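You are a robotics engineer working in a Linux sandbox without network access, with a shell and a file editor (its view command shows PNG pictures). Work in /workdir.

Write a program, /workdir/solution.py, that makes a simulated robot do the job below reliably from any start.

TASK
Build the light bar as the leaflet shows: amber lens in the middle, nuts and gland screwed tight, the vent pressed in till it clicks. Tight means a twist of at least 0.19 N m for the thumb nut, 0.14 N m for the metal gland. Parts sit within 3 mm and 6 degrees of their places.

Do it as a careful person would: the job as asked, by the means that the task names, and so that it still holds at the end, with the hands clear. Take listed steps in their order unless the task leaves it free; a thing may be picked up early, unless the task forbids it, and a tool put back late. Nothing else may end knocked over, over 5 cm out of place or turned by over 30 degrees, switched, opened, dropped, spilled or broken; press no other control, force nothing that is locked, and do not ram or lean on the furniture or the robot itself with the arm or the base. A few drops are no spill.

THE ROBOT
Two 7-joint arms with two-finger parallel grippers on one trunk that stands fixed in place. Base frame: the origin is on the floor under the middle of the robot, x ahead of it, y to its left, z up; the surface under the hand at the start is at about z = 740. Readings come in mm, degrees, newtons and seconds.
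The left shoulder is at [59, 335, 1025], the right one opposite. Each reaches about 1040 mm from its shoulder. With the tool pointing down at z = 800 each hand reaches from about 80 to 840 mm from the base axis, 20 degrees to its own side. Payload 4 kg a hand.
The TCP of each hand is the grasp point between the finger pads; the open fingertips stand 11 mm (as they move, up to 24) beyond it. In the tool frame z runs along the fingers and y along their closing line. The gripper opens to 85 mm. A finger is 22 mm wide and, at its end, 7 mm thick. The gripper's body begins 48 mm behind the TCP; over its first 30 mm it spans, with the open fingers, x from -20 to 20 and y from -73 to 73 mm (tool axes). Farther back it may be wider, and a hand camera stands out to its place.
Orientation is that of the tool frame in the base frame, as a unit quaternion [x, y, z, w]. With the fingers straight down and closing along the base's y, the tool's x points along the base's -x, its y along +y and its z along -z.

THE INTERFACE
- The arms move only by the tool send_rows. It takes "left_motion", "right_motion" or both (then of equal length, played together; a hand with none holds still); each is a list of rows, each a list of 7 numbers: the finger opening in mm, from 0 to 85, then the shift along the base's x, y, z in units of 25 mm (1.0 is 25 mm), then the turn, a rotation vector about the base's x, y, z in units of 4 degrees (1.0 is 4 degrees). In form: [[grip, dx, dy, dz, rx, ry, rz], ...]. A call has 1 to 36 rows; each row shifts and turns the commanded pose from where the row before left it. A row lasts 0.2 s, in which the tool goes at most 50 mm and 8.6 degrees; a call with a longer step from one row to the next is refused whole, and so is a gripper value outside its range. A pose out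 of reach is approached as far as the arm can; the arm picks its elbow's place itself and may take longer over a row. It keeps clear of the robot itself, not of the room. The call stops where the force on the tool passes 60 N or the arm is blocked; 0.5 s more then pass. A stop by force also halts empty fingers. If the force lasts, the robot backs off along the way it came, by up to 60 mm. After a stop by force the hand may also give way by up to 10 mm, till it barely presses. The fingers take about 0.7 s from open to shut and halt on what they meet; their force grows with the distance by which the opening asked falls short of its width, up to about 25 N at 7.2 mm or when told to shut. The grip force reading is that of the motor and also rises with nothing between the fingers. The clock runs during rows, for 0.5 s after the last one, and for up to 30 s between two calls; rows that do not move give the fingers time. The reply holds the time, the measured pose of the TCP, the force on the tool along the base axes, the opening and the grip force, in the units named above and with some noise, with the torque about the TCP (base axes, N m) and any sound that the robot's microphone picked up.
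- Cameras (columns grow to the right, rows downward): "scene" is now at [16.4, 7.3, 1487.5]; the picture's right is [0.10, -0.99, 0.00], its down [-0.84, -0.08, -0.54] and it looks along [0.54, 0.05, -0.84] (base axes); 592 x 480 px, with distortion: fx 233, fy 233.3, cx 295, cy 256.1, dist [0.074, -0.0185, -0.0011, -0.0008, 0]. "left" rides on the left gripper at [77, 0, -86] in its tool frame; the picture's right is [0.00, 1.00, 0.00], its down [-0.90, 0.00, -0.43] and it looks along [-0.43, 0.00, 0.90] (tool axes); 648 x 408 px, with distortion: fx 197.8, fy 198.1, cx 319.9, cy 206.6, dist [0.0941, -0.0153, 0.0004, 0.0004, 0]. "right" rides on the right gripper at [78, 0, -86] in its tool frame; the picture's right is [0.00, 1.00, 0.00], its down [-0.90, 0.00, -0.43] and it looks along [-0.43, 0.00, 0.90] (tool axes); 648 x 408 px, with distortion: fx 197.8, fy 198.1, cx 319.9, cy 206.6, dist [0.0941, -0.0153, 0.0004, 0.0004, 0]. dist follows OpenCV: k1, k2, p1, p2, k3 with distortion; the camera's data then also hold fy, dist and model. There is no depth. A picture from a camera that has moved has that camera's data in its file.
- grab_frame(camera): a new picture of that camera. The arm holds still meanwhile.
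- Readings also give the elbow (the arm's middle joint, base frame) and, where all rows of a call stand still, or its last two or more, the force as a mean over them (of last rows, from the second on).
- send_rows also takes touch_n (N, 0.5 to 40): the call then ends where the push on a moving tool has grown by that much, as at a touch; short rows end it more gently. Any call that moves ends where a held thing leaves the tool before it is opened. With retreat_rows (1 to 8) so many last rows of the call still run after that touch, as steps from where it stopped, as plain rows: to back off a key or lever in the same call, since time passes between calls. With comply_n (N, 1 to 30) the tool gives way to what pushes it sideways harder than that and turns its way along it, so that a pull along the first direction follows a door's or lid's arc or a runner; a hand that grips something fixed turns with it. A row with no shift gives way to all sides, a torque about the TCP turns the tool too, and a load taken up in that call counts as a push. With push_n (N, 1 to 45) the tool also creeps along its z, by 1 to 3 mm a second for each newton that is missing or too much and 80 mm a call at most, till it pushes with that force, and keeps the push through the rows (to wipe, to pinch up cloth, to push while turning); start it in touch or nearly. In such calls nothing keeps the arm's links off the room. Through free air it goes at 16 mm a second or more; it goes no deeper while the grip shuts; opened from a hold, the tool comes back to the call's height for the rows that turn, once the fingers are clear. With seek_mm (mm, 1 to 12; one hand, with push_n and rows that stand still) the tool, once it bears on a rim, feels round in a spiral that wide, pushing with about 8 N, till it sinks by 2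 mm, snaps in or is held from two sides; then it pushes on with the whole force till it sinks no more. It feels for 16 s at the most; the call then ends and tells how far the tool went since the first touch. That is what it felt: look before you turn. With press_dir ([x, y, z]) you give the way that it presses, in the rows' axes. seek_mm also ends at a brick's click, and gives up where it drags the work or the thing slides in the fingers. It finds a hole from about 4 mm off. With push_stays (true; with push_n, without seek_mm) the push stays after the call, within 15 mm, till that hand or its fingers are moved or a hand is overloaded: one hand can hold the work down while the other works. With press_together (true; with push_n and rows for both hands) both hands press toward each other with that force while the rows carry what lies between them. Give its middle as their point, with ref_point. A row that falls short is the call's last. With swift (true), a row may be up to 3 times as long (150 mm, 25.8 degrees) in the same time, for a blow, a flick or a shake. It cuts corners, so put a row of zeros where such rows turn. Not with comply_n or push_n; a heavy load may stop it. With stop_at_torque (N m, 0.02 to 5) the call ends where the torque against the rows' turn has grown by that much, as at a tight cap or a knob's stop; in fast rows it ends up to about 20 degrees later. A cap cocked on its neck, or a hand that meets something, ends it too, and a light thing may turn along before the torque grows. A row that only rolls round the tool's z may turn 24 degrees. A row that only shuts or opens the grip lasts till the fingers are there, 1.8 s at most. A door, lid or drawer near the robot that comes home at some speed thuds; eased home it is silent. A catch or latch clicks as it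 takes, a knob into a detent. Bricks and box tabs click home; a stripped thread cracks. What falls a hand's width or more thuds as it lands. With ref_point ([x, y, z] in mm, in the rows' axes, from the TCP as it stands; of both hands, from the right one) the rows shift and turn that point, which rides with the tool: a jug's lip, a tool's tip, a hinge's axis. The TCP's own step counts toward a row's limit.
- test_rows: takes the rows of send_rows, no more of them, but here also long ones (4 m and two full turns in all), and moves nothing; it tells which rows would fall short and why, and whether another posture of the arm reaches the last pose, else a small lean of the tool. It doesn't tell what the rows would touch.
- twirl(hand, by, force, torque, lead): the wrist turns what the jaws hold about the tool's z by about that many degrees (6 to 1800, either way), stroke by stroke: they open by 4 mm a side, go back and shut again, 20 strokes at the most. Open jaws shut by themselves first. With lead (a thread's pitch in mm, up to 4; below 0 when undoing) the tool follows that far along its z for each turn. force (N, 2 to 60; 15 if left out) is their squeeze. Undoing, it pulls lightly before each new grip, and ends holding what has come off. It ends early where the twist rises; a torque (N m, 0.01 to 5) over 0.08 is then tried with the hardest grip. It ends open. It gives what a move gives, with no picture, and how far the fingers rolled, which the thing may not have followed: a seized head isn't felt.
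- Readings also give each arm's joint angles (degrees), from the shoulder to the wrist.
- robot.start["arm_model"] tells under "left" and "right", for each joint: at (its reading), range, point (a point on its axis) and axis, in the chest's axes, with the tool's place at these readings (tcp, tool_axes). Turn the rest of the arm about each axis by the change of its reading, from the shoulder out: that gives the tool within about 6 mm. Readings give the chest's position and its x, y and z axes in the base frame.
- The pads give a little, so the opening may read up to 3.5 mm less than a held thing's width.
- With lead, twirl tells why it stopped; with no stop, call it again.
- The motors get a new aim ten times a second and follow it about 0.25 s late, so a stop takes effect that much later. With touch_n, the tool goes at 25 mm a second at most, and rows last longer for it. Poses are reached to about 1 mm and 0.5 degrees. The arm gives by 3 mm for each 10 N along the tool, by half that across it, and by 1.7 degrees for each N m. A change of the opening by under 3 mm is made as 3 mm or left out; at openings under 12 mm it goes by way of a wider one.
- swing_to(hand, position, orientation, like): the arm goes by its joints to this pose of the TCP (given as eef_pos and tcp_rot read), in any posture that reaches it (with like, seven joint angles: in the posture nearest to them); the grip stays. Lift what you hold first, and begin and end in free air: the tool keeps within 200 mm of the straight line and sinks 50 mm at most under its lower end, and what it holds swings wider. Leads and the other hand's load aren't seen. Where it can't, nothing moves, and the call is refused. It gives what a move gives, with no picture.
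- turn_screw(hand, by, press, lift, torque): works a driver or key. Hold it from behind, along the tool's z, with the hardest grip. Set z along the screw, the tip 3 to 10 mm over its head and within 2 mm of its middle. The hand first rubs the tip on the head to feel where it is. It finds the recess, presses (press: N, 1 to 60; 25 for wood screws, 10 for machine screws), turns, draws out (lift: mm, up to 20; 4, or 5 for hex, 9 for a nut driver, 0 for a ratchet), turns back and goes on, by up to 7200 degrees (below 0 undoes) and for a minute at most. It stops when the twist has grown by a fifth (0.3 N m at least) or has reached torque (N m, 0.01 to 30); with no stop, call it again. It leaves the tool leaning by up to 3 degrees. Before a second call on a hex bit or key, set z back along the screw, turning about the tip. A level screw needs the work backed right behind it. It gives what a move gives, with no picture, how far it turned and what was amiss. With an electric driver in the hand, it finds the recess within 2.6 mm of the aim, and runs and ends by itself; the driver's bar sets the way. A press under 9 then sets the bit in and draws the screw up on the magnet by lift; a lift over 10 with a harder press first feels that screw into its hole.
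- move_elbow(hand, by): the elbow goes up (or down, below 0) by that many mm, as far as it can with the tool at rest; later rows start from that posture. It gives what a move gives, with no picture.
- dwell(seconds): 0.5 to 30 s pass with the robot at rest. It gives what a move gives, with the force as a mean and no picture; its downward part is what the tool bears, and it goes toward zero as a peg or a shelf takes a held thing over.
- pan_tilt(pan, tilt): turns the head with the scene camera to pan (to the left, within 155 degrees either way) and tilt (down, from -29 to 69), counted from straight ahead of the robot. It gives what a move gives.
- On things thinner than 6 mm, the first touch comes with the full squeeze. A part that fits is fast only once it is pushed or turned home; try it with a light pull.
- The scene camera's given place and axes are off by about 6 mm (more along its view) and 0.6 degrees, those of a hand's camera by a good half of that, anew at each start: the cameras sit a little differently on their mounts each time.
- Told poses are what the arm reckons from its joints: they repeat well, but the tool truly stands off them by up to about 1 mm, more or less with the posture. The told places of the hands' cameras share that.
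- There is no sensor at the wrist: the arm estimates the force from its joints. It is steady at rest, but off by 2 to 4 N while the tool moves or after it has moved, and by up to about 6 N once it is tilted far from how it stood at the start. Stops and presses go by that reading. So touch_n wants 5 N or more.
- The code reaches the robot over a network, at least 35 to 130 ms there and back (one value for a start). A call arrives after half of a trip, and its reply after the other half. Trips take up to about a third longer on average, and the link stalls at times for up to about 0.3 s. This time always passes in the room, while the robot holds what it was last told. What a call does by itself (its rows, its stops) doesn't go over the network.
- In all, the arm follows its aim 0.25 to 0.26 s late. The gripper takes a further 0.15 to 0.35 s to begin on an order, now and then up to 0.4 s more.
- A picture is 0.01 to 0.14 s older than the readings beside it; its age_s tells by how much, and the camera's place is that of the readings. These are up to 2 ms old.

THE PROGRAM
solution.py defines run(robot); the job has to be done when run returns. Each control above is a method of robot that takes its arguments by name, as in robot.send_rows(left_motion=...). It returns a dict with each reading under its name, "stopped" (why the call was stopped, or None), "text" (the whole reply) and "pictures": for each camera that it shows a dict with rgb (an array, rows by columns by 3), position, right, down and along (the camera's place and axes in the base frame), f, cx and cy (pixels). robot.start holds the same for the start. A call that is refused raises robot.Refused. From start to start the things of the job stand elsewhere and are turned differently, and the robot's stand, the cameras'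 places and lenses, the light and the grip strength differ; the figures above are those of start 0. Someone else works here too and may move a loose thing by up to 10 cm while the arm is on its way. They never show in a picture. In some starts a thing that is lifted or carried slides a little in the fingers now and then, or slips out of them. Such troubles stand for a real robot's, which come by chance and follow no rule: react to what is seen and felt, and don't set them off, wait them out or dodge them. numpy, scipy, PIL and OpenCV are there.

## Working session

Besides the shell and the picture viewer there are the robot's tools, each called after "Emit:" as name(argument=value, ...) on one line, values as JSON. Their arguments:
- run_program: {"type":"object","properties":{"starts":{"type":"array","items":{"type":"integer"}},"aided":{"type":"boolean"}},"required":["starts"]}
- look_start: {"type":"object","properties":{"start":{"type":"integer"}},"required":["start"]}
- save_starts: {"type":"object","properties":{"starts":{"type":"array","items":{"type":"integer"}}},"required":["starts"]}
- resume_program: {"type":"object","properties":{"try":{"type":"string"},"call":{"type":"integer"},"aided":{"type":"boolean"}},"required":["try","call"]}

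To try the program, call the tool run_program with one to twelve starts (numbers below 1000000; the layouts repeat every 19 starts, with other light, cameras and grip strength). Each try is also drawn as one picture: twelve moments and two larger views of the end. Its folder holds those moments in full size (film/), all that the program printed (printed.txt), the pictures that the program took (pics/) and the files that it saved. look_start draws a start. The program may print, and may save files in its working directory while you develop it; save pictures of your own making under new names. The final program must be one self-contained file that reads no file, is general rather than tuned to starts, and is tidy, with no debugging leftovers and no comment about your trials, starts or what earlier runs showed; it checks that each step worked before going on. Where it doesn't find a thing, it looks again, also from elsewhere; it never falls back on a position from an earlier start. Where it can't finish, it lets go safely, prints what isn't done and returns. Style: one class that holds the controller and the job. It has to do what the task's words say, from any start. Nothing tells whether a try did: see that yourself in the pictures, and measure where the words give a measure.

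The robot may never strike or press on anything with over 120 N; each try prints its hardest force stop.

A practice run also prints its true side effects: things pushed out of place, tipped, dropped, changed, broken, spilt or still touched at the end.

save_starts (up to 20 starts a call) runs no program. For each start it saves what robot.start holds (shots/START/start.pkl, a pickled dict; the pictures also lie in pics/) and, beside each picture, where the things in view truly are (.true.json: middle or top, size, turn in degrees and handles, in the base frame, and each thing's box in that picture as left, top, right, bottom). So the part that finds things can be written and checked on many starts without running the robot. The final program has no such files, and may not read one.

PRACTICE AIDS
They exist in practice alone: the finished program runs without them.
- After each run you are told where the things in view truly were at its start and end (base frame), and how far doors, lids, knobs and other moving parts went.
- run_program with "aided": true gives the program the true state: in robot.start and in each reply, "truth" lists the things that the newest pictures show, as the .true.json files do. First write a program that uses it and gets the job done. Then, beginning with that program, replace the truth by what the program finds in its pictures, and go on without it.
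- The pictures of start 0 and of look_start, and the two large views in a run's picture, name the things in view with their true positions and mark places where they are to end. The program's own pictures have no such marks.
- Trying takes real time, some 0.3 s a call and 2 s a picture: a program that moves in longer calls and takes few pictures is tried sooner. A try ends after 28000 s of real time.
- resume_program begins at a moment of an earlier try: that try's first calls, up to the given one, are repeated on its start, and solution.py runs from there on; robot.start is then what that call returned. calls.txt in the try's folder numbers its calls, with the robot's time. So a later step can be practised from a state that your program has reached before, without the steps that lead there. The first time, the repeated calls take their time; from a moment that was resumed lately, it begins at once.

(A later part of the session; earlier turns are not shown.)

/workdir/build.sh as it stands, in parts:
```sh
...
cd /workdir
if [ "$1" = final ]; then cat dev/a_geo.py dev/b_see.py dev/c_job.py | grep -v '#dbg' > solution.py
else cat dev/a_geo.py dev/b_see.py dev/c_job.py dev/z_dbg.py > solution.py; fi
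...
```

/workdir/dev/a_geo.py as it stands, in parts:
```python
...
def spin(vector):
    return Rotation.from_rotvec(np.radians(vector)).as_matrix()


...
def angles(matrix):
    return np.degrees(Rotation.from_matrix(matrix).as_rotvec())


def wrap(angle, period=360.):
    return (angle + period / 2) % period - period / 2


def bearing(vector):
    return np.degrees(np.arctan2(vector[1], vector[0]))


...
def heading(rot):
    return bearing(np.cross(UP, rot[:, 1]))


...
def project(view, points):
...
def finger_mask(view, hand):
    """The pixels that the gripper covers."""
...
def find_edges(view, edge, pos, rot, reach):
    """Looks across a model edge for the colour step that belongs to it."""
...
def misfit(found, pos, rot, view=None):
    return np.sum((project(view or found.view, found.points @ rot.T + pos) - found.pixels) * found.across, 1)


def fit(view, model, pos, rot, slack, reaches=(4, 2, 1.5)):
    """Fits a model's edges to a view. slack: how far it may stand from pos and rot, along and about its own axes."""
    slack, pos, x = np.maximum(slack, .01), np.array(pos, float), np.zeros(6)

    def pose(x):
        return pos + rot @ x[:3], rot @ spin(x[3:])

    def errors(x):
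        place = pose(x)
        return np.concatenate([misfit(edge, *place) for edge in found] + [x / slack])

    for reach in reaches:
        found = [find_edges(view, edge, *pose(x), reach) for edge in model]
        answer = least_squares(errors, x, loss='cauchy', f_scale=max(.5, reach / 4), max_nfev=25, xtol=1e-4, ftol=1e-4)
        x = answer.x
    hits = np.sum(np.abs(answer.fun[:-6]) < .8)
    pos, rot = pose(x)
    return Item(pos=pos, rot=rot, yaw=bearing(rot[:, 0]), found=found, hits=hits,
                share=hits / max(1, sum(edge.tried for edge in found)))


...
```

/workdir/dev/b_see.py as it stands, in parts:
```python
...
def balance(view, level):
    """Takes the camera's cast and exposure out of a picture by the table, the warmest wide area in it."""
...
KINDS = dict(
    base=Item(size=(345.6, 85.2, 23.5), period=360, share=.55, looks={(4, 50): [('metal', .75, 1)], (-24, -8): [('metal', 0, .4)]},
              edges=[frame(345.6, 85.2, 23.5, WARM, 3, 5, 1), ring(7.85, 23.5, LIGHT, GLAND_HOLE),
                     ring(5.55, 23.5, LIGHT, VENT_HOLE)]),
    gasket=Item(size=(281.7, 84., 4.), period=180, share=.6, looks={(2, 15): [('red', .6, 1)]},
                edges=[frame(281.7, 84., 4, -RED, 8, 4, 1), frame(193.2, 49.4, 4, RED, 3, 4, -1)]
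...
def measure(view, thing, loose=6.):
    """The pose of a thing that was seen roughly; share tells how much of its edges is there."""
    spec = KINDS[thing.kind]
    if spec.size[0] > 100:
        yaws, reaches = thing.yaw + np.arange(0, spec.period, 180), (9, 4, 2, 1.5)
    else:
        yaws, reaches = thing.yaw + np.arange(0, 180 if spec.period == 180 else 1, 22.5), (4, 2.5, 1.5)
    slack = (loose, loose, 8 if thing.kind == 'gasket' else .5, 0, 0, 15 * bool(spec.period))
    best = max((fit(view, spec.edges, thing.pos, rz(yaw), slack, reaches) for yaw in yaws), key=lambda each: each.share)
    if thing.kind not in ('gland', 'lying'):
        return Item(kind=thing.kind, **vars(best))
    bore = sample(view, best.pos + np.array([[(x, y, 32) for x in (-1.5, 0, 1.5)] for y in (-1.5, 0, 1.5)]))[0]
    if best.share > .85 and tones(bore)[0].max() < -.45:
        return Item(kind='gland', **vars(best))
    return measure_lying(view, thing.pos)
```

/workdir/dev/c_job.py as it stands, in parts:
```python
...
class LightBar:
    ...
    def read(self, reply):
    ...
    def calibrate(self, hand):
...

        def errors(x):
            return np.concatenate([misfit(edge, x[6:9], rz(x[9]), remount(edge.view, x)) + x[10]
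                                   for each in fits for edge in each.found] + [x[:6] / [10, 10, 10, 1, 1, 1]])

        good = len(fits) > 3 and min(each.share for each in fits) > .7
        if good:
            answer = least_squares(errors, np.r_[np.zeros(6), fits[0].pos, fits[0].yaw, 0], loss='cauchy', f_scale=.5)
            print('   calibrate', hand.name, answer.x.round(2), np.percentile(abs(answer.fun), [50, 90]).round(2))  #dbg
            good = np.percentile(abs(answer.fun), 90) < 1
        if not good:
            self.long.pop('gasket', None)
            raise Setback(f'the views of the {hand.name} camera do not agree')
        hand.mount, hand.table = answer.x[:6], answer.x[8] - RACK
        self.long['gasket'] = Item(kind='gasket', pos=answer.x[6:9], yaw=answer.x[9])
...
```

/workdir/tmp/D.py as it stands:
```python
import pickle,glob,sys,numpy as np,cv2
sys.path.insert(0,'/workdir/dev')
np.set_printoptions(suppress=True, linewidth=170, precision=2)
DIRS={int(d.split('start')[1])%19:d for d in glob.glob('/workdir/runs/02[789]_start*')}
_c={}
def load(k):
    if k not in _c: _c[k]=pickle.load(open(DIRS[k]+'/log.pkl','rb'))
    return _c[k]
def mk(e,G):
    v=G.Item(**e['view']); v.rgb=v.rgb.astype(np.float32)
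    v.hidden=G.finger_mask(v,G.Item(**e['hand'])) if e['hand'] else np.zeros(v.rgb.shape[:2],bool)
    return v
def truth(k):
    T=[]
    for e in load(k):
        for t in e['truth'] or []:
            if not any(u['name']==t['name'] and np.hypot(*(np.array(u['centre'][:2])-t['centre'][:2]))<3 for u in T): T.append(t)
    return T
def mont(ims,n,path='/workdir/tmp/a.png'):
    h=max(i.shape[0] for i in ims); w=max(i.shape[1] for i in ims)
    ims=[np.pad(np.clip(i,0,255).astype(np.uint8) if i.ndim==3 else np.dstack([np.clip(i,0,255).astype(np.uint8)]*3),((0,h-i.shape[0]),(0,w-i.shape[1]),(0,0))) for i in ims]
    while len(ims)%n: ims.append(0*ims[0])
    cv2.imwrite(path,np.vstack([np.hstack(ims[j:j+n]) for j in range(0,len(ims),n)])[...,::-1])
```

Emit:
run_program(starts=[0], aided=true)

```text
start 0: the program ran to its end; ended at 2337 s after 1344 calls; force stops 0; side effects: none; picture: runs/032_start0/film.png
truly, at the start (base frame, mm): finned lamp base middle [542.0, 15.0, 759.0], turned -92.0 degrees; potted driver middle [710.0, 231.0, 751.0], turned 23.0 degrees; led module middle [573.0, 434.0, 744.0], turned -170.0 degrees; reflector cup middle [637.0, 341.0, 752.0], turned -138.0 degrees; flood lens middle [558.0, 344.0, 749.0], turned -5.0 degrees; led module middle [475.0, 490.0, 744.0], turned 105.0 degrees; reflector cup middle [445.0, 236.0, 752.0], turned 176.0 degrees; amber lens middle [398.0, 379.0, 749.0], turned -50.0 degrees; led module middle [360.0, 303.0, 744.0], turned -23.0 degrees; reflector cup middle [636.0, 168.0, 752.0], turned -6.0 degrees; flood lens middle [642.0, 231.0, 749.0], turned 12.0 degrees; lamp gasket middle [411.0, -29.0, 754.0], turned -84.0 degrees; lamp hood middle [686.0, -15.0, 761.0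], turned -90.0 degrees; thumb nut middle [618.0, -224.0, 749.0], turned -94.0 degrees; thumb nut middle [717.0, -226.0, 749.0], turned -122.0 degrees; thumb nut middle [317.0, -128.0, 749.0], turned 158.0 degrees
truly, at the end (base frame, mm): finned lamp base middle [528.0, 16.0, 759.0], turned -93.0 degrees; potted driver middle [534.0, 119.0, 775.0], turned -94.0 degrees; led module middle [527.0, -21.0, 768.0], turned 87.0 degrees; reflector cup middle [529.0, 25.0, 778.0], turned 140.0 degrees; flood lens middle [532.0, 71.0, 794.0], turned -99.0 degrees; led module middle [529.0, 26.0, 768.0], turned -93.0 degrees; reflector cup middle [532.0, 72.0, 778.0], turned 113.0 degrees; amber lens middle [529.0, 25.0, 794.0], turned -145.0 degrees; led module middle [532.0, 72.0, 768.0], turned -93.0 degrees; flood lens middle [527.0, -22.0, 794.0], turned -64.0 degrees; lamp gasket middle [530.0, 46.0, 766.0], turned -93.0 degrees; lamp hood middle [530.0, 47.0, 789.0], turned -93.0 degrees; thumb nut middle [551.0, -80.0, 782.0], turned 6.0 degrees; thumb nut middle [509.0, 173.0, 782.0], turned -1.0 degrees; thumb nut middle [495.0, -77.0, 782.0], turned -108.0 degrees; thumb nut middle [414.0, -114.0, 751.0], turned -16.0 degrees
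fingers rolled: 70.0', 'strokes: 2']
   twirl 2054 [ 1.4 -0.6  0.1] 37.1 ['fingers rolled: 70.0', 'strokes: 2']
   twirl 2063 [ 1.5 -0.1 -0.3] 37.6 ['fingers rolled: 70.0', 'strokes: 2']
   twirl 2073 [ 1.9 -0.2  0.1] 36.5 ['fingers rolled: 70.0', 'strokes: 2']
   twirl 2082 [ 0.8 -0.9 -0.1] 37.1 ['fingers rolled: 70.0', 'strokes: 2']
   twirl 2092 [ 1.2 -0.8 -0.7] 37.6 ['fingers rolled: 70.0', 'strokes: 2']
   twirl 2102 [ 1.1 -0.3  0.6] 37.1 ['fingers rolled: 70.0', 'strokes: 2']
   twirl 2112 [ 1.  -0.6 -0.9] 37.1 ['fingers rolled: 70.0', 'strokes: 2']
   twirl 2127 [ 0.3 -0.4  0.4] 37.6 ['fingers rolled: 21.0', 'strokes: 2', 'stopped: the twist at the wrist rose to the torque asked for']
   twirl 2140 [-0.   0.6 -0.2] 37.1 ['fingers rolled: 8.0', 'strokes: 2', 'stopped: the twist at the wrist rose to the torque asked for']
   [152 locate:confirm]   base right [526.6  16.  739.7] -93.13 0.87 209
   confirm [ 1.2  0.7 -0.2] 0.0 0.58
STEP nut [-156.05   28.  ] 2145
   [153 survey]   [154 survey]   [155 survey]   [156 inspect]   inspect left nut [407.  27. 739.] [('nut', array([297.8,   3.8, 738.9]), 0.0, 0.18)]
Setback: the nut is not where it was seen
   [157 survey]   [158 survey]   [159 survey]   [160 inspect]   inspect right nut [413. -87. 739.] [('nut', array([413.6, -65.8, 739.2]), -0.0, 0.43)]
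Setback: the nut is not where it was seen
   [161 survey]   [162 survey]   [163 survey]   [164 inspect]   inspect right nut [413. -58. 739.] []
Setback: the nut is not where it was seen
   [165 survey]   [166 survey]   [167 survey]   [168 inspect]   inspect right nut [409. -42. 739.] []
Setback: the nut is not where it was seen
   [169 survey]   [170 survey]   [171 survey]   [172 inspect]   inspect left nut [406.  27. 739.] [('nut', array([298.7,   4.6, 738.9]), 0.0, 0.12)]
Setback: the nut is not where it was seen
   [173 survey]   [174 survey]   [175 survey]   [176 inspect]   inspect right nut [ 411. -115.  739.] [('nut', array([412. , -45.2, 739.2]), -0.0, 0.5), ('nut', array([414.6, -83.6, 739.2]), 0.0, 0.25)]
Setback: the nut is not where it was seen
   [177 survey]   [178 survey]   [179 survey]   [180 inspect]   inspect left nut [685. 692. 739.] [('nut', array([761.2, 709.6, 738.9]), -0.0, 0.15)]
Setback: the nut is not where it was seen
   [181 survey]   [182 survey]   [183 survey]   [184 inspect]   inspect left nut [405.  31. 739.] [('nut', array([298.8,   8.1, 738.9]), -0.0, 0.18)]
Setback: the nut is not where it was seen
Not done: nut, gland, vent
```

```bash
cd /workdir && grep -v "twirl .*'strokes: 2'\]$" runs/032_start0/printed.txt | sed 's/array//g' | cut -c1-190 | sed -n '5,215p'
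```

```text
   [24 inspect]   inspect right base [540.  15. 740.] [('base', ([540.2,  14.8, 739.3]), -91.6, 0.81)]
STEP driver [-104.3    0. ] 128
   [25 inspect]   inspect left driver [709. 230. 739.] [('driver', ([709.5, 229.7, 740.5]), 22.8, 0.99)]
   grasp left 23 z [ 0.  0. -1.] True 6.2
   [26 take:hover]   hover [ 0.9  0.3 -0.1] -0.1 1.0
   took driver err [0.3 0.  0. ] width 26.9
   [27 take:held]   [28 locate:place]   base left [541.3  13.1 739.9] -91.53 0.97 201
   [29 place]   seat (0, 0) 0.9 err [0.3 1.3 0.9] 8.6
   [30 locate:confirm]   base left [541.4  13.3 739.9] -91.51 0.98 203
   confirm [-0.3 -0.6  0.6] 0.0 0.99
STEP module [-57.1   0. ] 176
   [31 inspect]   inspect left module [361. 312. 739.] [('module', ([359.3, 302. , 739.9]), 156.8, 0.95)]
   grasp left -23 z [ 0.  0. -1.] True 4.7
   [32 take:hover]   hover [ 0.4 -0.2 -0.1] -0.1 0.96
   took module err [ 0.6 -0.7  0.2] width 38.1
   [33 take:held]   [34 locate:place]   base left [541.1  13.  739.6] -91.5 0.98 202
   [35 place]   seat (0, 0) 0.9 err [0.3 1.1 0.9] 5.0
   [36 locate:confirm]   base left [541.5  12.9 739.7] -91.49 0.99 204
   confirm [-0.4  0.1  0.2] -0.2 0.91
STEP module [-9.9  0. ] 221
   [37 inspect]   inspect left module [474. 489. 739.] [('module', ([474.8, 488.6, 740. ]), 104.9, 0.95), ('module', ([572.6, 432.4, 739. ]), 10.4, 1.0)]
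   grasp left 105 z [ 0.  0. -1.] True 2.4
   [38 take:hover]   hover [-0.4  0.6 -0.2] -0.0 1.0
   took module err [ 0.   0.2 -0.2] width 38.1
   [39 take:held]   [40 locate:place]   base left [541.3  13.  739.6] -91.5 0.96 199
   [41 place]   seat (0, 0) 6.7 err [ 0.4 -0.3  6.7] 7.0
   seat (1.3, 0) 7.1 err [-0.1 -1.1  7.1] 5.0
   seat (-1.3, 0) 1.1 err [0.7 2.  1.1] 6.8
   [42 locate:confirm]   base left [541.3  12.9 739.7] -91.5 0.97 201
   confirm [0.2 0.3 0.5] 0.1 0.96
STEP module [37.3  0. ] 288
   [43 inspect]   inspect left module [572. 431. 739.] [('module', ([572.4, 432.3, 740.8]), 10.2, 0.98)]
   grasp left 10 z [ 0.  0. -1.] True 0.9
   [44 take:hover]   hover [ 0.4  0.1 -0.7] -0.0 0.96
   took module err [ 0.4  0.5 -0.6] width 38.1
   [45 take:held]   [46 locate:place]   base left [541.1  12.9 739.2] -91.48 0.96 199
   [47 place]   seat (0, 0) 7.9 err [ 0.7 -0.6  7.9] 5.5
   seat (1.3, 0) 8.0 err [-0.5 -1.4  8. ] 5.6
   seat (-1.3, 0) 2.2 err [0.4 1.6 2.2] 6.1
   seat (0, 1.3) 7.9 err [-1.  -0.1  7.9] 4.3
   seat (0, -1.3) 7.8 err [ 1.5 -0.2  7.8] 5.7
   seat (2.6, 0) 8.1 err [ 0.3 -2.7  8.1] 4.3
   seat (-2.6, 0) 2.0 err [0.5 2.  2. ] 6.2
   [48 locate:confirm]   base left [541.   12.4 739.2] -91.57 0.95 196
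   confirm [0.1 1.2 0.6] -0.1 1.0
STEP cup [-57.1   0. ] 393
   [49 inspect]   inspect left cup [445. 234. 739.] [('cup', ([444.8, 234.8, 738.9]), -0.0, 0.65)]
   grasp left -30 z [ 0.  0. -1.] True 1.3
   [50 take:hover]   hover [0.  0.2 0. ] 0.0 0.65
   took cup err [ 0.5 -0.3  0.2] width 38.1
   [51 take:held]   [52 locate:place]   base left [541.2  12.8 739.6] -91.59 0.97 201
   [53 place]   seat (0, 0) -0.2 err [-0.1  0.2 -0.2] 4.7
   [54 locate:confirm]   base left [540.8  12.8 739.5] -91.61 0.97 201
   confirm [-0.6  1.3 -7.3] 0.0 0.44
STEP cup [-9.9  0. ] 432
   [55 inspect]   inspect left cup [637. 339. 739.] [('cup', ([637.3, 339.4, 738.8]), 0.0, 0.75)]
   grasp left -15 z [ 0.  0. -1.] True 1.2
   [56 take:hover]   hover [ 0.6 -0.5  2.4] -0.0 0.65
   took cup err [ 0.1 -0.  -0.2] width 38.1
   [57 take:held]   [58 locate:place]   base left [540.9  12.9 739.5] -91.57 0.98 202
   [59 place]   seat (0, 0) -0.6 err [ 0.5  0.6 -0.6] 7.3
   [60 locate:confirm]   base left [540.9  12.8 739.6] -91.6 0.96 199
   confirm [-0.1  0.2 -8.3] -0.0 0.48
STEP cup [37.3  0. ] 474
   [61 inspect]   inspect left cup [636. 170. 740.] [('cup', ([635.9, 166.3, 738.9]), -0.0, 0.66)]
   grasp left -30 z [ 0.  0. -1.] True 2.6
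   [62 take:hover]   hover [ 0.9 -0.3  3. ] 0.0 0.65
   took cup err [ 0.2 -0.4 -0.6] width 37.6
   [63 take:held]   [64 locate:place]   base left [541.1  12.5 739.2] -91.57 0.95 196
   [65 place]   seat (0, 0) 7.0 err [ 0.  -0.3  7. ] 5.4
   seat (1.3, 0) 6.9 err [-0.2 -1.5  6.9] 5.1
   seat (-1.3, 0) -0.0 err [ 0.2  1.3 -0. ] 5.9
   [66 locate:confirm]   base left [540.9  12.6 739.5] -91.57 0.98 203
   confirm [-0.4 -0.2 -8.2] -0.0 0.52
STEP flood [-57.1   0. ] 531
   [67 inspect]   inspect left flood [557. 343. 739.] [('flood', ([558.1, 342.5, 739.8]), -0.0, 1.0), ('flood', ([642.6, 229.5, 739. ]), 0.0, 1.0)]
   grasp left 0 z [ 0.  0. -1.] True 1.1
   [68 take:hover]   hover [ 0.2 -0.  -0. ] 0.0 1.0
   took flood err [0.4 0.1 0.2] width 37.6
   [69 take:held]   [70 locate:place]   base left [540.9  12.8 739.7] -91.59 0.99 204
   [71 place]   seat (0, 0) -0.4 err [ 0.1  0.  -0.4] 4.8
   [72 locate:confirm]   base left [541.   12.8 739.6] -91.59 0.97 201
   confirm [-0.6 -1.  -0.8] 0.0 1.0
STEP amber [-9.9  0. ] 568
   [73 inspect]   inspect left amber [399. 377. 739.] [('amber', ([398.1, 377.6, 738.8]), 0.0, 1.0)]
   grasp left 0 z [ 0.  0. -1.] True 1.1
   [74 take:hover]   hover [ 0.1 -0.  -0. ] -0.0 1.0
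   took amber err [ 0.  -0.  -0.2] width 37.6
   [75 take:held]   [76 locate:place]   base left [540.9  12.5 739.4] -91.57 0.99 204
   [77 place]   seat (0, 0) -1.1 err [ 0.2  0.2 -1.1] 5.8
   [78 locate:confirm]   base left [541.   12.8 739.5] -91.59 0.99 204
   confirm [-0.2 -0.8 -1.8] 0.0 1.0
STEP flood [37.3  0. ] 610
   [79 inspect]   inspect left flood [640. 232. 739.] [('flood', ([642. , 229.7, 739.5]), -0.0, 1.0)]
   grasp left -15 z [ 0.  0. -1.] True 1.0
   [80 take:hover]   hover [ 0.2 -0.2  0. ] -0.0 1.0
   took flood err [ 0.3 -0.3  0.3] width 37.6
   [81 take:held]   [82 locate:place]   base left [540.9  12.4 739.2] -91.57 0.95 196
   [83 place]   seat (0, 0) -0.3 err [-0.1  0.6 -0.3] 7.2
   [84 locate:confirm]   base left [540.8  12.6 739.4] -91.57 0.96 198
   confirm [-0.2 -0.3 -0.6] -0.0 1.0
STEP gasket [-31.2   0. ] 647
   [85 inspect]   inspect right gasket [411. -30. 751.] [('gasket', ([409.6, -28.5, 750.7]), 96.0, 0.98)]
   grasp right 96 z [ 0.  0. -1.] True 1.8
   [86 take:hover]   hover [0.6 0.1 0.5] -0.0 1.0
   took gasket err [0.  0.  0.3] width 84.0
   [87 take:held]   [88 locate:place]   base right [539.6  14.8 739.4] -91.63 0.92 97
   [89 place]   seat (0, 0) 1.3 err [0.5 0.1 1.3] 6.0
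   [90 locate:confirm]   base right [539.   15.  739.3] -91.55 0.94 231
   confirm [-0.   0.2 -0.3] -0.1 0.84
STEP hood [-31.2   0. ] 702
   [91 inspect]   inspect right hood [686. -16. 739.] [('hood', ([684.4, -14.8, 738.5]), 89.8, 0.96)]
   grasp right 90 z [ 0.  0. -1.] True 4.4
   [92 take:hover]   hover [ 0.5 -0.4  0. ] 0.0 0.8
   took hood err [ 0.   0.3 -0.8] width 56.0
   [93 take:held]   [94 locate:place]   base right [539.2  14.8 739.2] -91.46 0.89 117
   [95 place]   seat (0, 0) 6.1 err [0.8 0.2 6.1] 7.0
   seat (1.3, 0) 14.7 err [-0.3  1.1 14.7] 5.4
   seat (-1.3, 0) 6.1 err [-0.5 -0.4  6.1] 3.3
   seat (0, 1.3) 16.0 err [ 1.6 -0.5 16. ] 1.4
   seat (0, -1.3) 5.9 err [-0.7 -0.2  5.9] 6.3
   seat (2.6, 0) 16.5 err [ 0.4  3.2 16.5] 3.2
   seat (-2.6, 0) 14.8 err [-0.2 -1.5 14.8] 3.6
   seat (1.5, 1.5) 16.4 err [ 1.7  2.  16.4] 4.9
   seat (-1.5, -1.5) 6.0 err [-1.4 -1.4  6. ] 3.5
   seat (1.5, -1.5) 16.4 err [-0.8  2.7 16.4] 3.3
   seat (-1.5, 1.5) 16.3 err [ 1.8 -1.4 16.3] 4.9
Setback: the hood does not go into its place
   [96 set_aside]   aside [ 512. -464.  739.] 330.0 -30
   [97 set_aside]   set down at 11.8
   [98 inspect]   inspect right hood [ 512. -464.  739.] [('hood', ([ 509.7, -462.1,  738.9]), 149.8, 0.9)]
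   grasp right -30 z [ 0.  0. -1.] True 1.1
   [99 take:hover]   hover [-0.1  0.2  0.2] -0.1 0.83
   took hood err [-0.3  0.5 -0.4] width 56.0
   [100 take:held]   [101 locate:place]   base right [536.3  13.7 739.2] -91.11 0.88 115
   [102 place]   seat (0, 0) 10.1 err [ 0.3 -0.3 10.1] 4.0
   seat (1.3, 0) 10.3 err [ 0.2  1.4 10.3] 3.9
   seat (-1.3, 0) 5.9 err [ 0.7 -2.4  5.9] 2.5
   seat (0, 1.3) 10.2 err [ 1.  -0.2 10.2] 2.6
   seat (0, -1.3) 10.3 err [-1.6 -0.2 10.3] 6.2
   seat (2.6, 0) 9.9 err [-0.   2.6  9.9] 3.6
   seat (-2.6, 0) 0.0 err [ 1.  -1.9  0. ] 2.0
   [103 locate:confirm]   base right [536.   13.8 739.5] -91.13 0.9 221
   confirm [-0.   0.2 -0.4] -0.1 0.69
STEP nut [93.65 28.  ] 924
   [104 inspect]   inspect right nut [ 613. -221.  739.] [('nut', ([ 616. , -223.7,  739.3]), -0.0, 0.89)]
   grasp right 15 z [ 0.  0. -1.] True 1.4
   [105 take:hover]   hover [ 0.9  0.5 -0. ] -0.0 1.0
   took nut err [ 0.1  0.3 -0.3] width 24.3
   [106 take:held]   [107 locate:place]   base right [536.1  14.  739.7] -91.13 0.88 212
   [108 place]   seat (0, 0) 0.3 err [0.8 0.6 0.3] 8.6
   [109 locate:confirm]   base right [536.2  14.  739.6] -91.13 0.89 216
   confirm [-2.   1.1 -0. ] 0.0 0.52
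   [110 locate:confirm]   base right [534.9  14.6 739.7] -91.57 0.91 221
   confirm [-0.7  0.5 -0.1] 0.0 0.61
   twirl 1231 [ 0.7 -0.8  0.4] 37.6 ['fingers rolled: 21.0', 'strokes: 2', 'stopped: the twist at the wrist rose to the torque asked for']
   twirl 1245 [ 0.1 -0.7 -0.1] 37.1 ['fingers rolled: 2.0', 'strokes: 2', 'stopped: the twist at the wrist rose to the torque asked for']
   [111 locate:confirm]   base right [534.8  14.7 740.4] -91.65 0.93 224
   confirm [-1.4  0.7 -0.5] -0.0 0.65
STEP nut [-156.05  -28.  ] 1250
   [112 inspect]   inspect right nut [ 715. -227.  739.] [('nut', ([ 715.8, -226.2,  739.3]), -0.0, 0.83)]
   grasp right 15 z [ 0.  0. -1.] True 1.7
   [113 take:hover]   hover [ 1.1  0.5 -0. ] -0.0 1.0
   took nut err [1.1 0.3 0.4] width 24.3
   [114 take:held]   [115 locate:place]   base right [535.1  14.4 739.1] -91.68 0.92 200
   [116 place]   seat (0, 0) 0.2 err [ 0.5 -0.9  0.2] 5.8
   [117 locate:confirm]   base right [534.4  15.8 739.1] -91.49 0.93 205
   confirm [ 1.3 -1.8  4.2] 0.0 0.86
   [118 locate:confirm]   base right [533.6  15.2 739.1] -91.18 0.89 195
   confirm [ 1.4 -1.4  0.8] -0.0 0.77
   twirl 1559 [-1.1  0.8 -0.3] 37.6 ['fingers rolled: 12.0', 'strokes: 2', 'stopped: the twist at the wrist rose to the torque asked for']
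   twirl 1572 [ 0.5 -1.7  1.1] 37.1 ['fingers rolled: 2.0', 'strokes: 2', 'stopped: the twist at the wrist rose to the torque asked for']
   [119 locate:confirm]   base right [532.8  15.  739. ] -90.89 0.92 202
   confirm [ 1.5 -1.3  0. ] -0.0 0.77
STEP nut [ 93.65 -28.  ] 1578
   [120 survey]   [121 survey]   [122 inspect]   inspect right nut [ 373. -264.  739.] [('nut', ([ 373.3, -265.7,  743.5]), 0.0, 0.92)]
   grasp right 15 z [ 0.  0. -1.] True 1.9
   [123 take:hover]   hover [ 2.4  0.7 -0.1] 0.0 0.9
   took nut err [-0.5 -0.  -0.3] width 24.3
   [124 take:held]   [125 locate:place]   base right [532.9  15.1 739.4] -90.87 0.9 219
   [126 place]   seat (0, 0) 5.0 err [-2.2 -0.   5. ] 6.4
   seat (1.3, 0) 5.6 err [-0.2 -0.   5.6] 10.8
   seat (-1.3, 0) 5.6 err [-0.7 -0.3  5.6] 7.3
   seat (0, 1.3) 5.9 err [ 1.1 -1.3  5.9] 8.8
Setback: the right hand was stopped: stopped in row 3 (right hand): the held thing left the tool; the commanded pose is now the measured one
   [127 inspect]   inspect right nut [504. -78. 819.] [('nut', ([423.3, -82.3, 739.2]), -0.0, 0.29)]
Setback: the nut is not where it was seen
   [128 survey]   [129 survey]   [130 survey]   [131 inspect]   inspect right nut [ 318. -127.  739.] [('nut', ([ 315.9, -127.4,  739.3]), -0.0, 0.67), ('nut', ([398.6, -27.6, 739.2]), 0.0, 
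   grasp right 0 z [ 0.  0. -1.] True 4.8
   [132 take:hover]   hover [-0.3 -0.8  0. ] -0.0 0.95
   took nut err [-0.1 -0.4 -0.1] width 24.8
   [133 take:held]   [134 locate:place]   base right [531.6  15.7 739.4] -91.57 0.9 215
   [135 place]   seat (0, 0) 13.1 err [ 0.9  5.2 13.1] 22.8
   seat (1.3, 0) 12.9 err [ 1.1  1.9 12.9] 29.1
   seat (-1.3, 0) 12.9 err [ 1.1  1.2 12.9] 31.2
   seat (0, 1.3) 12.7 err [ 1.4  0.1 12.7] 38.8
   seat (0, -1.3) 12.4 err [ 1.2  0.5 12.4] 41.5
   seat (2.6, 0) 12.5 err [ 1.8  1.1 12.5] 44.7
   seat (-2.6, 0) 12.5 err [ 1.  -0.3 12.5] 46.5
   seat (1.5, 1.5) 10.1 err [-4.1  1.5 10.1] 52.3
   seat (-1.5, -1.5) 9.8 err [-3.1  0.3  9.8] 50.4
   seat (1.5, -1.5) 10.0 err [-0.9  0.2 10. ] 47.9
   seat (-1.5, 1.5) 10.1 err [ 1.3 -1.1 10.1] 45.3
Setback: the nut does not go into its place
   short [ 330.1 -219.3  869. ] [ 325.32 -214.5   888.18]
Setback: the right hand fell short
   [136 set_aside]   aside [ 440. -344.  739.] 0.0 0
   [137 set_aside]   set down at -2.8
   [138 inspect]   inspect right nut [ 440. -344.  739.] [('nut', ([ 438.6, -343.7,  742.9]), -0.0, 0.89)]
   grasp right 0 z [ 0.  0. -1.] True 0.7
   [139 take:hover]   hover [ 2.7  0.2 -0. ] 0.0 0.95
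```

View /workdir/runs/032_start0/film.png

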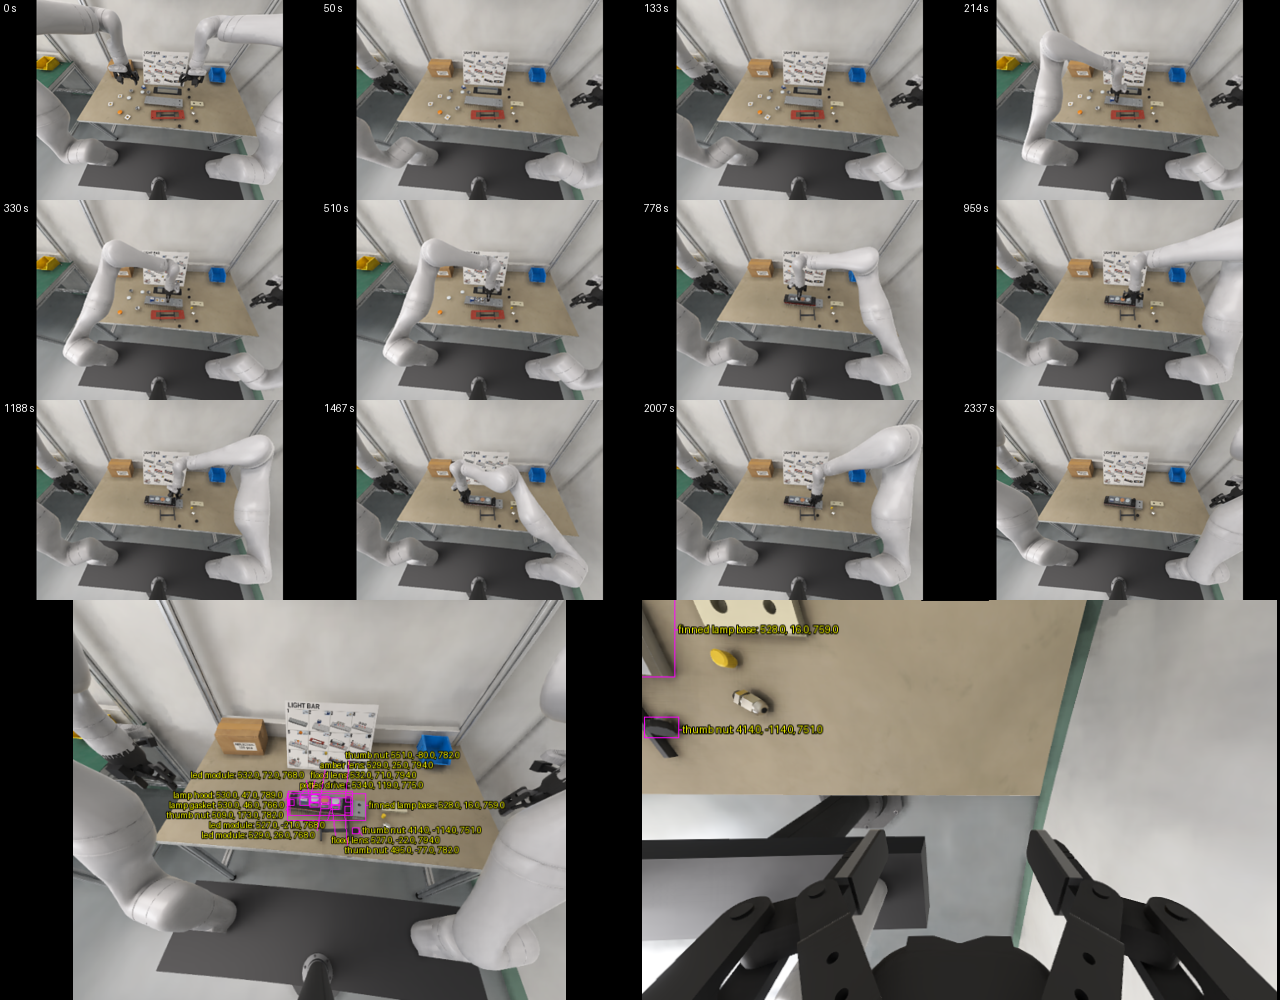

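```bash
cd /workdir && python3 - <<'E'
a=open('dev/a_geo.py').read()
old=a[a.index("    def errors(x):\n        place = pose(x)"):a.index("    pos, rot = pose(x)\n    return Item(pos=pos")]
new='''    def errors(x):
        place = pose(x)
        return np.concatenate([misfit(edge, *place) for edge in found])

    def softened(x):
        error = errors(x) / scale
        return np.r_[scale * np.sign(error) * np.sqrt(np.log1p(error ** 2)), x / slack]

    for reach in reaches:
        found, scale = [find_edges(view, edge, *pose(x), reach) for edge in model], max(.5, reach / 4)
        x = least_squares(softened, x, x_scale=np.minimum(slack, 1), max_nfev=25, xtol=1e-4, ftol=1e-4).x
    hits = np.sum(np.abs(errors(x)) < .8)
'''
a=a.replace(old,new)
open('dev/a_geo.py','w').write(a)
b=open('dev/b_see.py').read()
b=b.replace("8 if thing.kind == 'gasket' else .5","8 if thing.kind == 'gasket' else 0")
open('dev/b_see.py','w').write(b)
E
cd tmp; cat > R.py <<'E'
import pickle,glob,sys,types,numpy as np,cv2
from D import mont
np.set_printoptions(suppress=True, linewidth=200, precision=2, legacy='1.25')
G=types.ModuleType('G'); exec(''.join(open('/workdir/dev/'+f).read() for f in('a_geo.py','b_see.py','c_job.py')),G.__dict__)
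def log(n): return pickle.load(open(glob.glob(f'/workdir/runs/{n}*')[0]+'/log.pkl','rb'))
def hand(e):
    h=G.Item(**e['hand']); h.load=h.load and G.Item(**h.load); return h
def view(e,load=False):
    v=G.Item(**e['view']); v.rgb=v.rgb.astype(np.float32); h=hand(e)
    v.hidden=v.fingers=G.finger_mask(v,h); G.balance(v,h.table); return v
E
cat > t16.py <<'E'
from R import *
L=log('032')
for i,e in enumerate(L[:140]):
    h=hand(e)
    if not h.load: continue
    v=view(e); k=h.load.kind; pos=h.pos+h.rot@h.load.at; rot=h.rot@h.load.rot
    f=G.fit(v,G.KINDS[k].edges,pos,rot,(4,4,0,0,0,3*bool(G.KINDS[k].period)))
    g=G.fit(v,G.KINDS[k].edges,pos,rot,(4,4,4,0,0,3*bool(G.KINDS[k].period)))
    print(i,e['tag'],k,'fixed',h.rot.T@(f.pos-pos),round(G.wrap(f.yaw-G.bearing(rot[:,0])),2),round(f.share,2),f.hits,' free',h.rot.T@(g.pos-pos),round(g.share,2), 'aimerr',G.angles(h.rot@h.aim[1].T))
E
python3 t16.py
```

```text
27 take:held driver fixed [1.4  0.75 0.  ] -0.04 0.98 45  free [0.46 0.67 1.12] 1.0 aimerr [ 0.09  0.13 -0.3 ]
28 locate:place driver fixed [1.64 1.06 0.  ] -0.22 1.0 52  free [0.3  0.9  1.53] 1.0 aimerr [ 0.11 -0.23  0.11]
29 place driver fixed [2.44 0.02 0.  ] 0.2 1.0 53  free [1.9  0.05 0.73] 1.0 aimerr [0.   0.   0.24]
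33 take:held module fixed [1.14 1.01 0.  ] -0.3 0.95 80  free [0.35 0.97 0.99] 0.96 aimerr [-0.16 -0.2   0.46]
34 locate:place module fixed [0.42 1.02 0.  ] -0.4 0.94 80  free [-0.06  0.99  0.6 ] 0.94 aimerr [0.11 0.   0.11]
35 place module fixed [1.73 0.42 0.  ] -0.29 0.96 81  free [1.26 0.39 0.59] 0.96 aimerr [-0.   -0.16  0.29]
39 take:held module fixed [ 1.16 -0.44  0.  ] 0.12 1.0 79  free [ 0.38 -0.46  1.01] 1.0 aimerr [ 0.09 -0.07  0.03]
40 locate:place module fixed [1.34 0.84 0.  ] 0.06 0.94 79  free [0.9  0.8  0.57] 0.94 aimerr [0.11 0.23 0.34]
41 place module fixed [2.5  0.29 0.  ] 0.03 0.86 74  free [1.84 0.23 0.9 ] 0.86 aimerr [ 0.16 -0.   -0.12]
45 take:held module fixed [1.19 1.02 0.  ] -0.15 0.94 79  free [0.12 0.93 1.34] 0.94 aimerr [ 0.22  0.13 -0.02]
46 locate:place module fixed [1.37 1.11 0.  ] -0.12 0.94 79  free [0.15 1.02 1.54] 0.94 aimerr [ 0.11  0.   -0.  ]
47 place module fixed [2.32 0.25 0.  ] -0.27 0.84 72  free [1.28 0.17 1.44] 0.82 aimerr [ 0.08 -0.24  0.03]
51 take:held cup fixed [-0.99  0.17 -0.  ] 0.0 0.52 50  free [ 0.2   0.42 -1.75] 0.58 aimerr [-0.06 -0.22 -0.27]
52 locate:place cup fixed [-1.73  0.99 -0.  ] 0.0 0.41 41  free [ 0.78  0.97 -2.5 ] 0.49 aimerr [ 0.23 -0.11 -0.46]
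53 place cup fixed [-1.04  0.13  0.  ] 0.0 0.23 22  free [-0.18  0.54 -1.6 ] 0.28 aimerr [-0.24 -0.08 -0.03]
57 take:held cup fixed [-1.01  0.92 -0.  ] -0.0 0.57 56  free [ 0.39  1.08 -1.98] 0.69 aimerr [-0.11  0.01 -0.17]
58 locate:place cup fixed [-1.57  0.61 -0.  ] -0.0 0.46 45  free [ 0.56  0.96 -2.25] 0.53 aimerr [-0.   -0.11 -0.11]
59 place cup fixed [0.04 0.4  0.  ] 0.0 0.3 29  free [-0.7   0.51  0.91] 0.3 aimerr [ 0.24 -0.08  0.11]
63 take:held cup fixed [-0.73  0.73 -0.  ] 0.0 0.5 48  free [ 0.58  0.91 -2.19] 0.62 aimerr [ 0.33 -0.09  0.09]
64 locate:place cup fixed [-1.3   0.79 -0.  ] -0.0 0.42 41  free [ 0.45  1.07 -2.  ] 0.54 aimerr [-0.    0.11  0.11]
65 place cup fixed [ 1.05 -0.49  0.  ] -0.0 0.23 22  free [-0.23 -0.09  1.53] 0.2 aimerr [ 0.16 -0.    0.27]
69 take:held flood fixed [0.42 0.71 0.  ] -0.0 1.0 19  free [0.21 0.71 0.21] 1.0 aimerr [-0.23 -0.23 -0.34]
70 locate:place flood fixed [0.34 0.89 0.  ] -0.0 0.95 18  free [0.02 0.88 0.34] 1.0 aimerr [-0.23 -0.23 -0.34]
71 place flood fixed [1.28 0.37 0.  ] -0.0 0.61 11  free [0.43 0.39 0.88] 0.58 aimerr [ 0.    0.16 -0.03]
75 take:held amber fixed [0.13 1.   0.  ] 0.0 0.95 18  free [-0.31  0.98  0.46] 1.0 aimerr [ 0.34  0.   -0.  ]
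76 locate:place amber fixed [0.18 1.1  0.  ] 0.0 1.0 19  free [-0.34  1.08  0.54] 1.0 aimerr [ 0.23  0.11 -0.11]
77 place amber fixed [1.26 0.59 0.  ] 0.0 1.0 19  free [0.56 0.56 0.73] 1.0 aimerr [ 0.24 -0.41  0.11]
81 take:held flood fixed [0.28 1.13 0.  ] -0.0 1.0 19  free [0.1  1.13 0.19] 1.0 aimerr [-0.11  0.01  0.07]
82 locate:place flood fixed [0.55 1.14 0.  ] -0.0 0.95 18  free [0.39 1.14 0.16] 0.95 aimerr [ 0.23  0.   -0.  ]
83 place flood fixed [1.14 0.1  0.  ] 0.0 0.94 17  free [0.23 0.14 0.97] 0.95 aimerr [-0.   -0.16  0.27]
87 take:held gasket fixed [-0.  -0.1 -0. ] 0.16 0.64 41  free [ 0.   -0.26 -0.88] 0.98 aimerr [-0.32 -0.18 -0.38]
88 locate:place gasket fixed [-0.   -0.46 -0.  ] 0.25 0.89 55  free [-0.   -0.46 -0.34] 0.98 aimerr [-0.11  0.23  0.11]
89 place gasket fixed [-0.  -0.9 -0. ] 0.21 0.98 64  free [-0.01 -0.91 -0.16] 0.97 aimerr [-0.16  0.   -0.31]
93 take:held hood fixed [-0.   -0.48  0.  ] 0.45 0.99 77  free [-0.   -0.48  0.05] 0.99 aimerr [ 0.08 -0.08 -0.32]
94 locate:place hood fixed [0.01 1.56 0.  ] 0.18 0.44 32  free [-0.   -0.53  6.48] 0.79 aimerr [-0.11  0.23 -0.11]
95 place hood fixed [ 0.   1.6 -0. ] 0.12 0.7 54  free [ 0.   -0.56  6.5 ] 1.0 aimerr [-0.08 -0.08 -0.48]
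96 set_aside hood fixed [-0.    2.53 -0.  ] -0.09 0.47 35  free [-0.    1.85  2.25] 0.56 aimerr [0.06 0.22 0.2 ]
97 set_aside hood fixed [0.03 0.97 0.  ] 1.66 0.44 32  free [0.02 0.88 2.43] 0.5 aimerr [0.28 0.16 0.2 ]
100 take:held hood fixed [ 0.   0.2 -0. ] 0.21 0.96 69  free [ 0.    0.2  -0.03] 0.96 aimerr [ 0.08 -0.14 -0.22]
101 locate:place hood fixed [-0.   -0.22  0.  ] 0.36 0.76 56  free [-0.   -0.21  0.83] 0.84 aimerr [ 0.34  0.23 -0.11]
102 place hood fixed [-0.   -0.55  0.  ] 0.24 1.0 76  free [-0.   -0.54  0.33] 1.0 aimerr [-0.24  0.08 -0.18]
106 take:held nut fixed [ 1.1  -0.56  0.  ] 0.0 1.0 10  free [ 0.6  -0.54  0.59] 1.0 aimerr [ 0.36 -0.07 -0.07]
107 locate:place nut fixed [ 1.01 -0.49  0.  ] -0.0 1.0 10  free [ 0.53 -0.47  0.6 ] 1.0 aimerr [0.   0.   0.23]
108 place nut fixed [2.42 0.2  0.  ] -0.0 1.0 10  free [1.48 0.25 1.14] 1.0 aimerr [ 0.16  0.03 -0.07]
114 take:held nut fixed [ 1.06 -0.7   0.  ] 0.0 1.0 10  free [ 0.44 -0.79  0.77] 1.0 aimerr [0.11 0.01 0.29]
115 locate:place nut fixed [ 0.9  -0.56  0.  ] 0.0 1.0 11  free [ 0.56 -0.55  0.39] 1.0 aimerr [0.23 0.11 0.34]
116 place nut fixed [ 2.49 -0.27  0.  ] -0.0 1.0 11  free [ 1.55 -0.24  1.11] 1.0 aimerr [-0.29 -0.21  0.07]
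124 take:held nut fixed [ 3.08 -1.24  0.  ] -0.0 0.91 10  free [ 1.59 -1.19  1.87] 1.0 aimerr [-0.1  -0.13 -0.07]
125 locate:place nut fixed [ 3.05 -0.7   0.  ] -0.0 1.0 10  free [ 1.77 -0.67  1.61] 1.0 aimerr [-0.   -0.11 -0.11]
126 place nut fixed [-0.48  0.37 -0.  ] -0.0 0.36 4  free [-0.28  0.33 -0.26] 0.36 aimerr [ 0.    0.   -0.07]
133 take:held nut fixed [-0.13 -0.19  0.  ] -0.0 1.0 11  free [-0.19 -0.18  0.07] 1.0 aimerr [-0.34 -0.11  0.  ]
134 locate:place nut fixed [ 0.09 -0.45  0.  ] -0.0 1.0 11  free [-0.08 -0.68  0.28] 1.0 aimerr [-0.23 -0.11  0.  ]
135 place nut fixed [ 0.63 -0.44  0.  ] -0.0 1.0 11  free [ 0.34 -0.43  0.34] 1.0 aimerr [ 0.03 -0.25 -0.19]
136 set_aside nut fixed [-1.71 -0.55 -0.  ] 0.0 0.73 8  free [-0.83 -0.23 -0.99] 0.7 aimerr [-0.22 -0.06 -0.2 ]
137 set_aside nut fixed [-3.24 -0.45 -0.  ] 0.0 0.92 11  free [-1.86 -0.41 -1.59] 1.0 aimerr [-0.46 -0.11 -0.23]
```

```bash
cd /workdir/tmp; cat > t17.py <<'E'
from R import *
L=log('032')
for name in('left','right'):
    A=[];B=[];P=[]
    for i,e in enumerate(L):
        if e['cam']!=name or not e['hand']['mount'].any(): continue
        h=hand(e); v=e['view']; R0=G.spin(h.mount[3:6])@v['rot']; p=v['pos']-R0.T@h.mount[:3]
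        A.append(np.c_[h.rot,np.eye(3)]); B.append(p-h.pos); P.append((i,h.pos,G.heading(h.rot),G.angles(R0@h.rot)))
    x=np.linalg.lstsq(np.vstack(A),np.concatenate(B),rcond=None)[0]
    r=np.array([b-a@x for a,b in zip(A,B)]); print(name,x,r.std(0))
    for k in range(0,len(P),5): print('  ',P[k][0],P[k][1].round(),round(P[k][2]),B[k]-A[k][:,:3]@x[:3],P[k][3])
E
python3 t17.py; python3 -c "
import json;print(json.load(open('/workdir/start0/pics/000_left.json')))"
```

```text
left [ 76.81   0.02 -86.12  -0.19  -0.88  -0.56] [0.16 0.17 0.15]
   17 [398. 400. 959.] 0 [-0.28 -0.7  -0.66] [ 20.05  20.02 -88.38]
   28 [465.  88. 888.] 0 [-0.07 -0.76 -0.63] [ 20.1   20.01 -88.36]
   33 [360. 302. 764.] -23 [-0.23 -1.04 -0.75] [ 19.93  20.05 -88.38]
   38 [474. 488. 800.] 105 [-0.19 -0.88 -0.52] [ 19.91  20.07 -88.41]
   43 [521. 421. 812.] 11 [-0.39 -0.89 -0.45] [ 20.02  20.03 -88.33]
   48 [464. -14. 888.] 0 [-0.08 -1.02 -0.57] [ 20.03  20.02 -88.36]
   53 [543.  70. 824.] -92 [ 0.01 -1.09 -0.75] [ 20.11  20.   -88.37]
   58 [464.  20. 888.] 0 [-0.14 -0.93 -0.48] [ 20.03  20.1  -88.36]
   63 [636. 166. 778.] -30 [-0.34 -0.79 -0.5 ] [ 20.06  19.95 -88.33]
   68 [558. 342. 805.] 0 [-0.27 -0.98 -0.63] [ 20.01  20.09 -88.36]
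   73 [377. 329. 812.] 67 [ 0.16 -0.81 -0.83] [ 20.04  20.09 -88.39]
   78 [465.  20. 888.] 0 [-0.21 -0.92 -0.62] [ 19.97  20.03 -88.31]
   83 [541. -26. 834.] -91 [-0.2  -0.71 -0.22] [ 19.96  19.97 -88.35]
   154 [397. 131. 958.] 0 [-0.2  -0.98 -0.59] [ 20.11  20.07 -88.34]
   167 [539. 456. 958.] 50 [-0.3  -0.68 -0.66] [ 19.99  20.11 -88.32]
   174 [657. 332. 958.] 0 [-0.18 -1.17 -0.75] [ 20.04  20.01 -88.39]
right [ 77.67   0.06 -85.64  -0.68   0.98  -0.13] [0.18 0.18 0.19]
   19 [ 658. -331.  958.] 0 [-0.54  0.77 -0.02] [ 20.02  20.14 -88.37]
   24 [490.  14. 865.] 0 [-0.65  0.86 -0.19] [ 20.05  20.07 -88.32]
   89 [541.  46. 801.] 88 [-0.8   1.13 -0.32] [ 19.82  20.07 -88.47]
   94 [462.  36. 889.] 0 [-0.72  0.75  0.07] [ 19.96  20.04 -88.33]
   99 [ 510. -461.  816.] -30 [-0.81  0.82 -0.12] [ 20.03  20.04 -88.32]
   104 [ 562. -231.  811.] 12 [-0.61  1.23  0.02] [ 20.06  20.04 -88.4 ]
   109 [457. -52. 889.] 0 [-0.35  0.86 -0.19] [ 20.    20.08 -88.34]
   114 [ 717. -226.  771.] 15 [-0.66  0.85 -0.16] [ 19.98  20.06 -88.4 ]
   119 [459. 125. 889.] 0 [-0.77  0.93  0.16] [ 20.03  20.1  -88.38]
   124 [ 373. -266.  776.] 15 [-0.88  0.9  -0.17] [ 19.99  20.14 -88.36]
   132 [ 316. -126.  809.] 0 [-0.77  0.8  -0.24] [ 20.05  19.96 -88.42]
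   137 [ 440. -344.  796.] 0 [-0.5   0.79  0.01] [ 20.01  20.11 -88.33]
   142 [503. -77. 824.] 68 [-1.06  0.83  0.03] [ 19.93  19.98 -88.34]
   147 [ 368. -198.  773.] 30 [-0.81  0.73 -0.52] [ 19.99  20.04 -88.49]
   152 [447. -49. 888.] 0 [-0.75  1.09  0.12] [ 20.06  20.   -88.41]
   161 [ 397. -130.  959.] 0 [-0.68  0.75 -0.02] [ 20.09  20.15 -88.38]
   168 [369. -75. 810.] 40 [-0.36  0.66 -0.07] [ 19.89  20.08 -88.32]
   178 [ 396. -130.  957.] 0 [-0.57  0.76 -0.19] [ 20.02  19.97 -88.42]
{'position': [405.2, 249.1, 1104.9], 'right': [-0.0002, 1.0, -0.0006], 'down': [0.9031, 0.0005, 0.4296], 'along': [0.4296, -0.0004, -0.9031], 'f': 197.8, 'cx': 319.9, 'cy': 206.6, 'fy': 198.1, 'dist': [0.0941, -0.0153, 0.0004, 0.0004, 0], 'model': 'radial', 'age_s': 0.038}
```

```bash
cd /workdir/tmp; cat > t18.py <<'E'
from R import *
L=log(sys.argv[1]); ims=[]
for i in map(int,sys.argv[2:]):
    e=L[i]; h=hand(e); v=view(e); k=h.load.kind; pos=h.pos+h.rot@h.load.at; rot=h.rot@h.load.rot
    c=G.project(v,(pos+[0,0,10])[None])[0].astype(int); S=4; r=42
    im=cv2.resize(v.rgb[c[1]-r:c[1]+r,c[0]-r:c[0]+r],None,fx=S,fy=S,interpolation=cv2.INTER_CUBIC)
    for ed in G.KINDS[k].edges:
        for p in (G.project(v,ed.points@rot.T+pos)-c+r+.5)*S: cv2.circle(im,(int(p[0]),int(p[1])),1,(255,0,255),-1)
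    im=np.ascontiguousarray(im[::-1,::-1]); cv2.putText(im,f"{i} {e['tag']}",(0,15),0,.5,(0,255,0),1); ims.append(im)
mont(ims,6)
E
python3 t18.py 032 27 28 29 39 40 41 51 52 53 63 64 65 69 70 71 106 107 108
```

```text
(no output)
```

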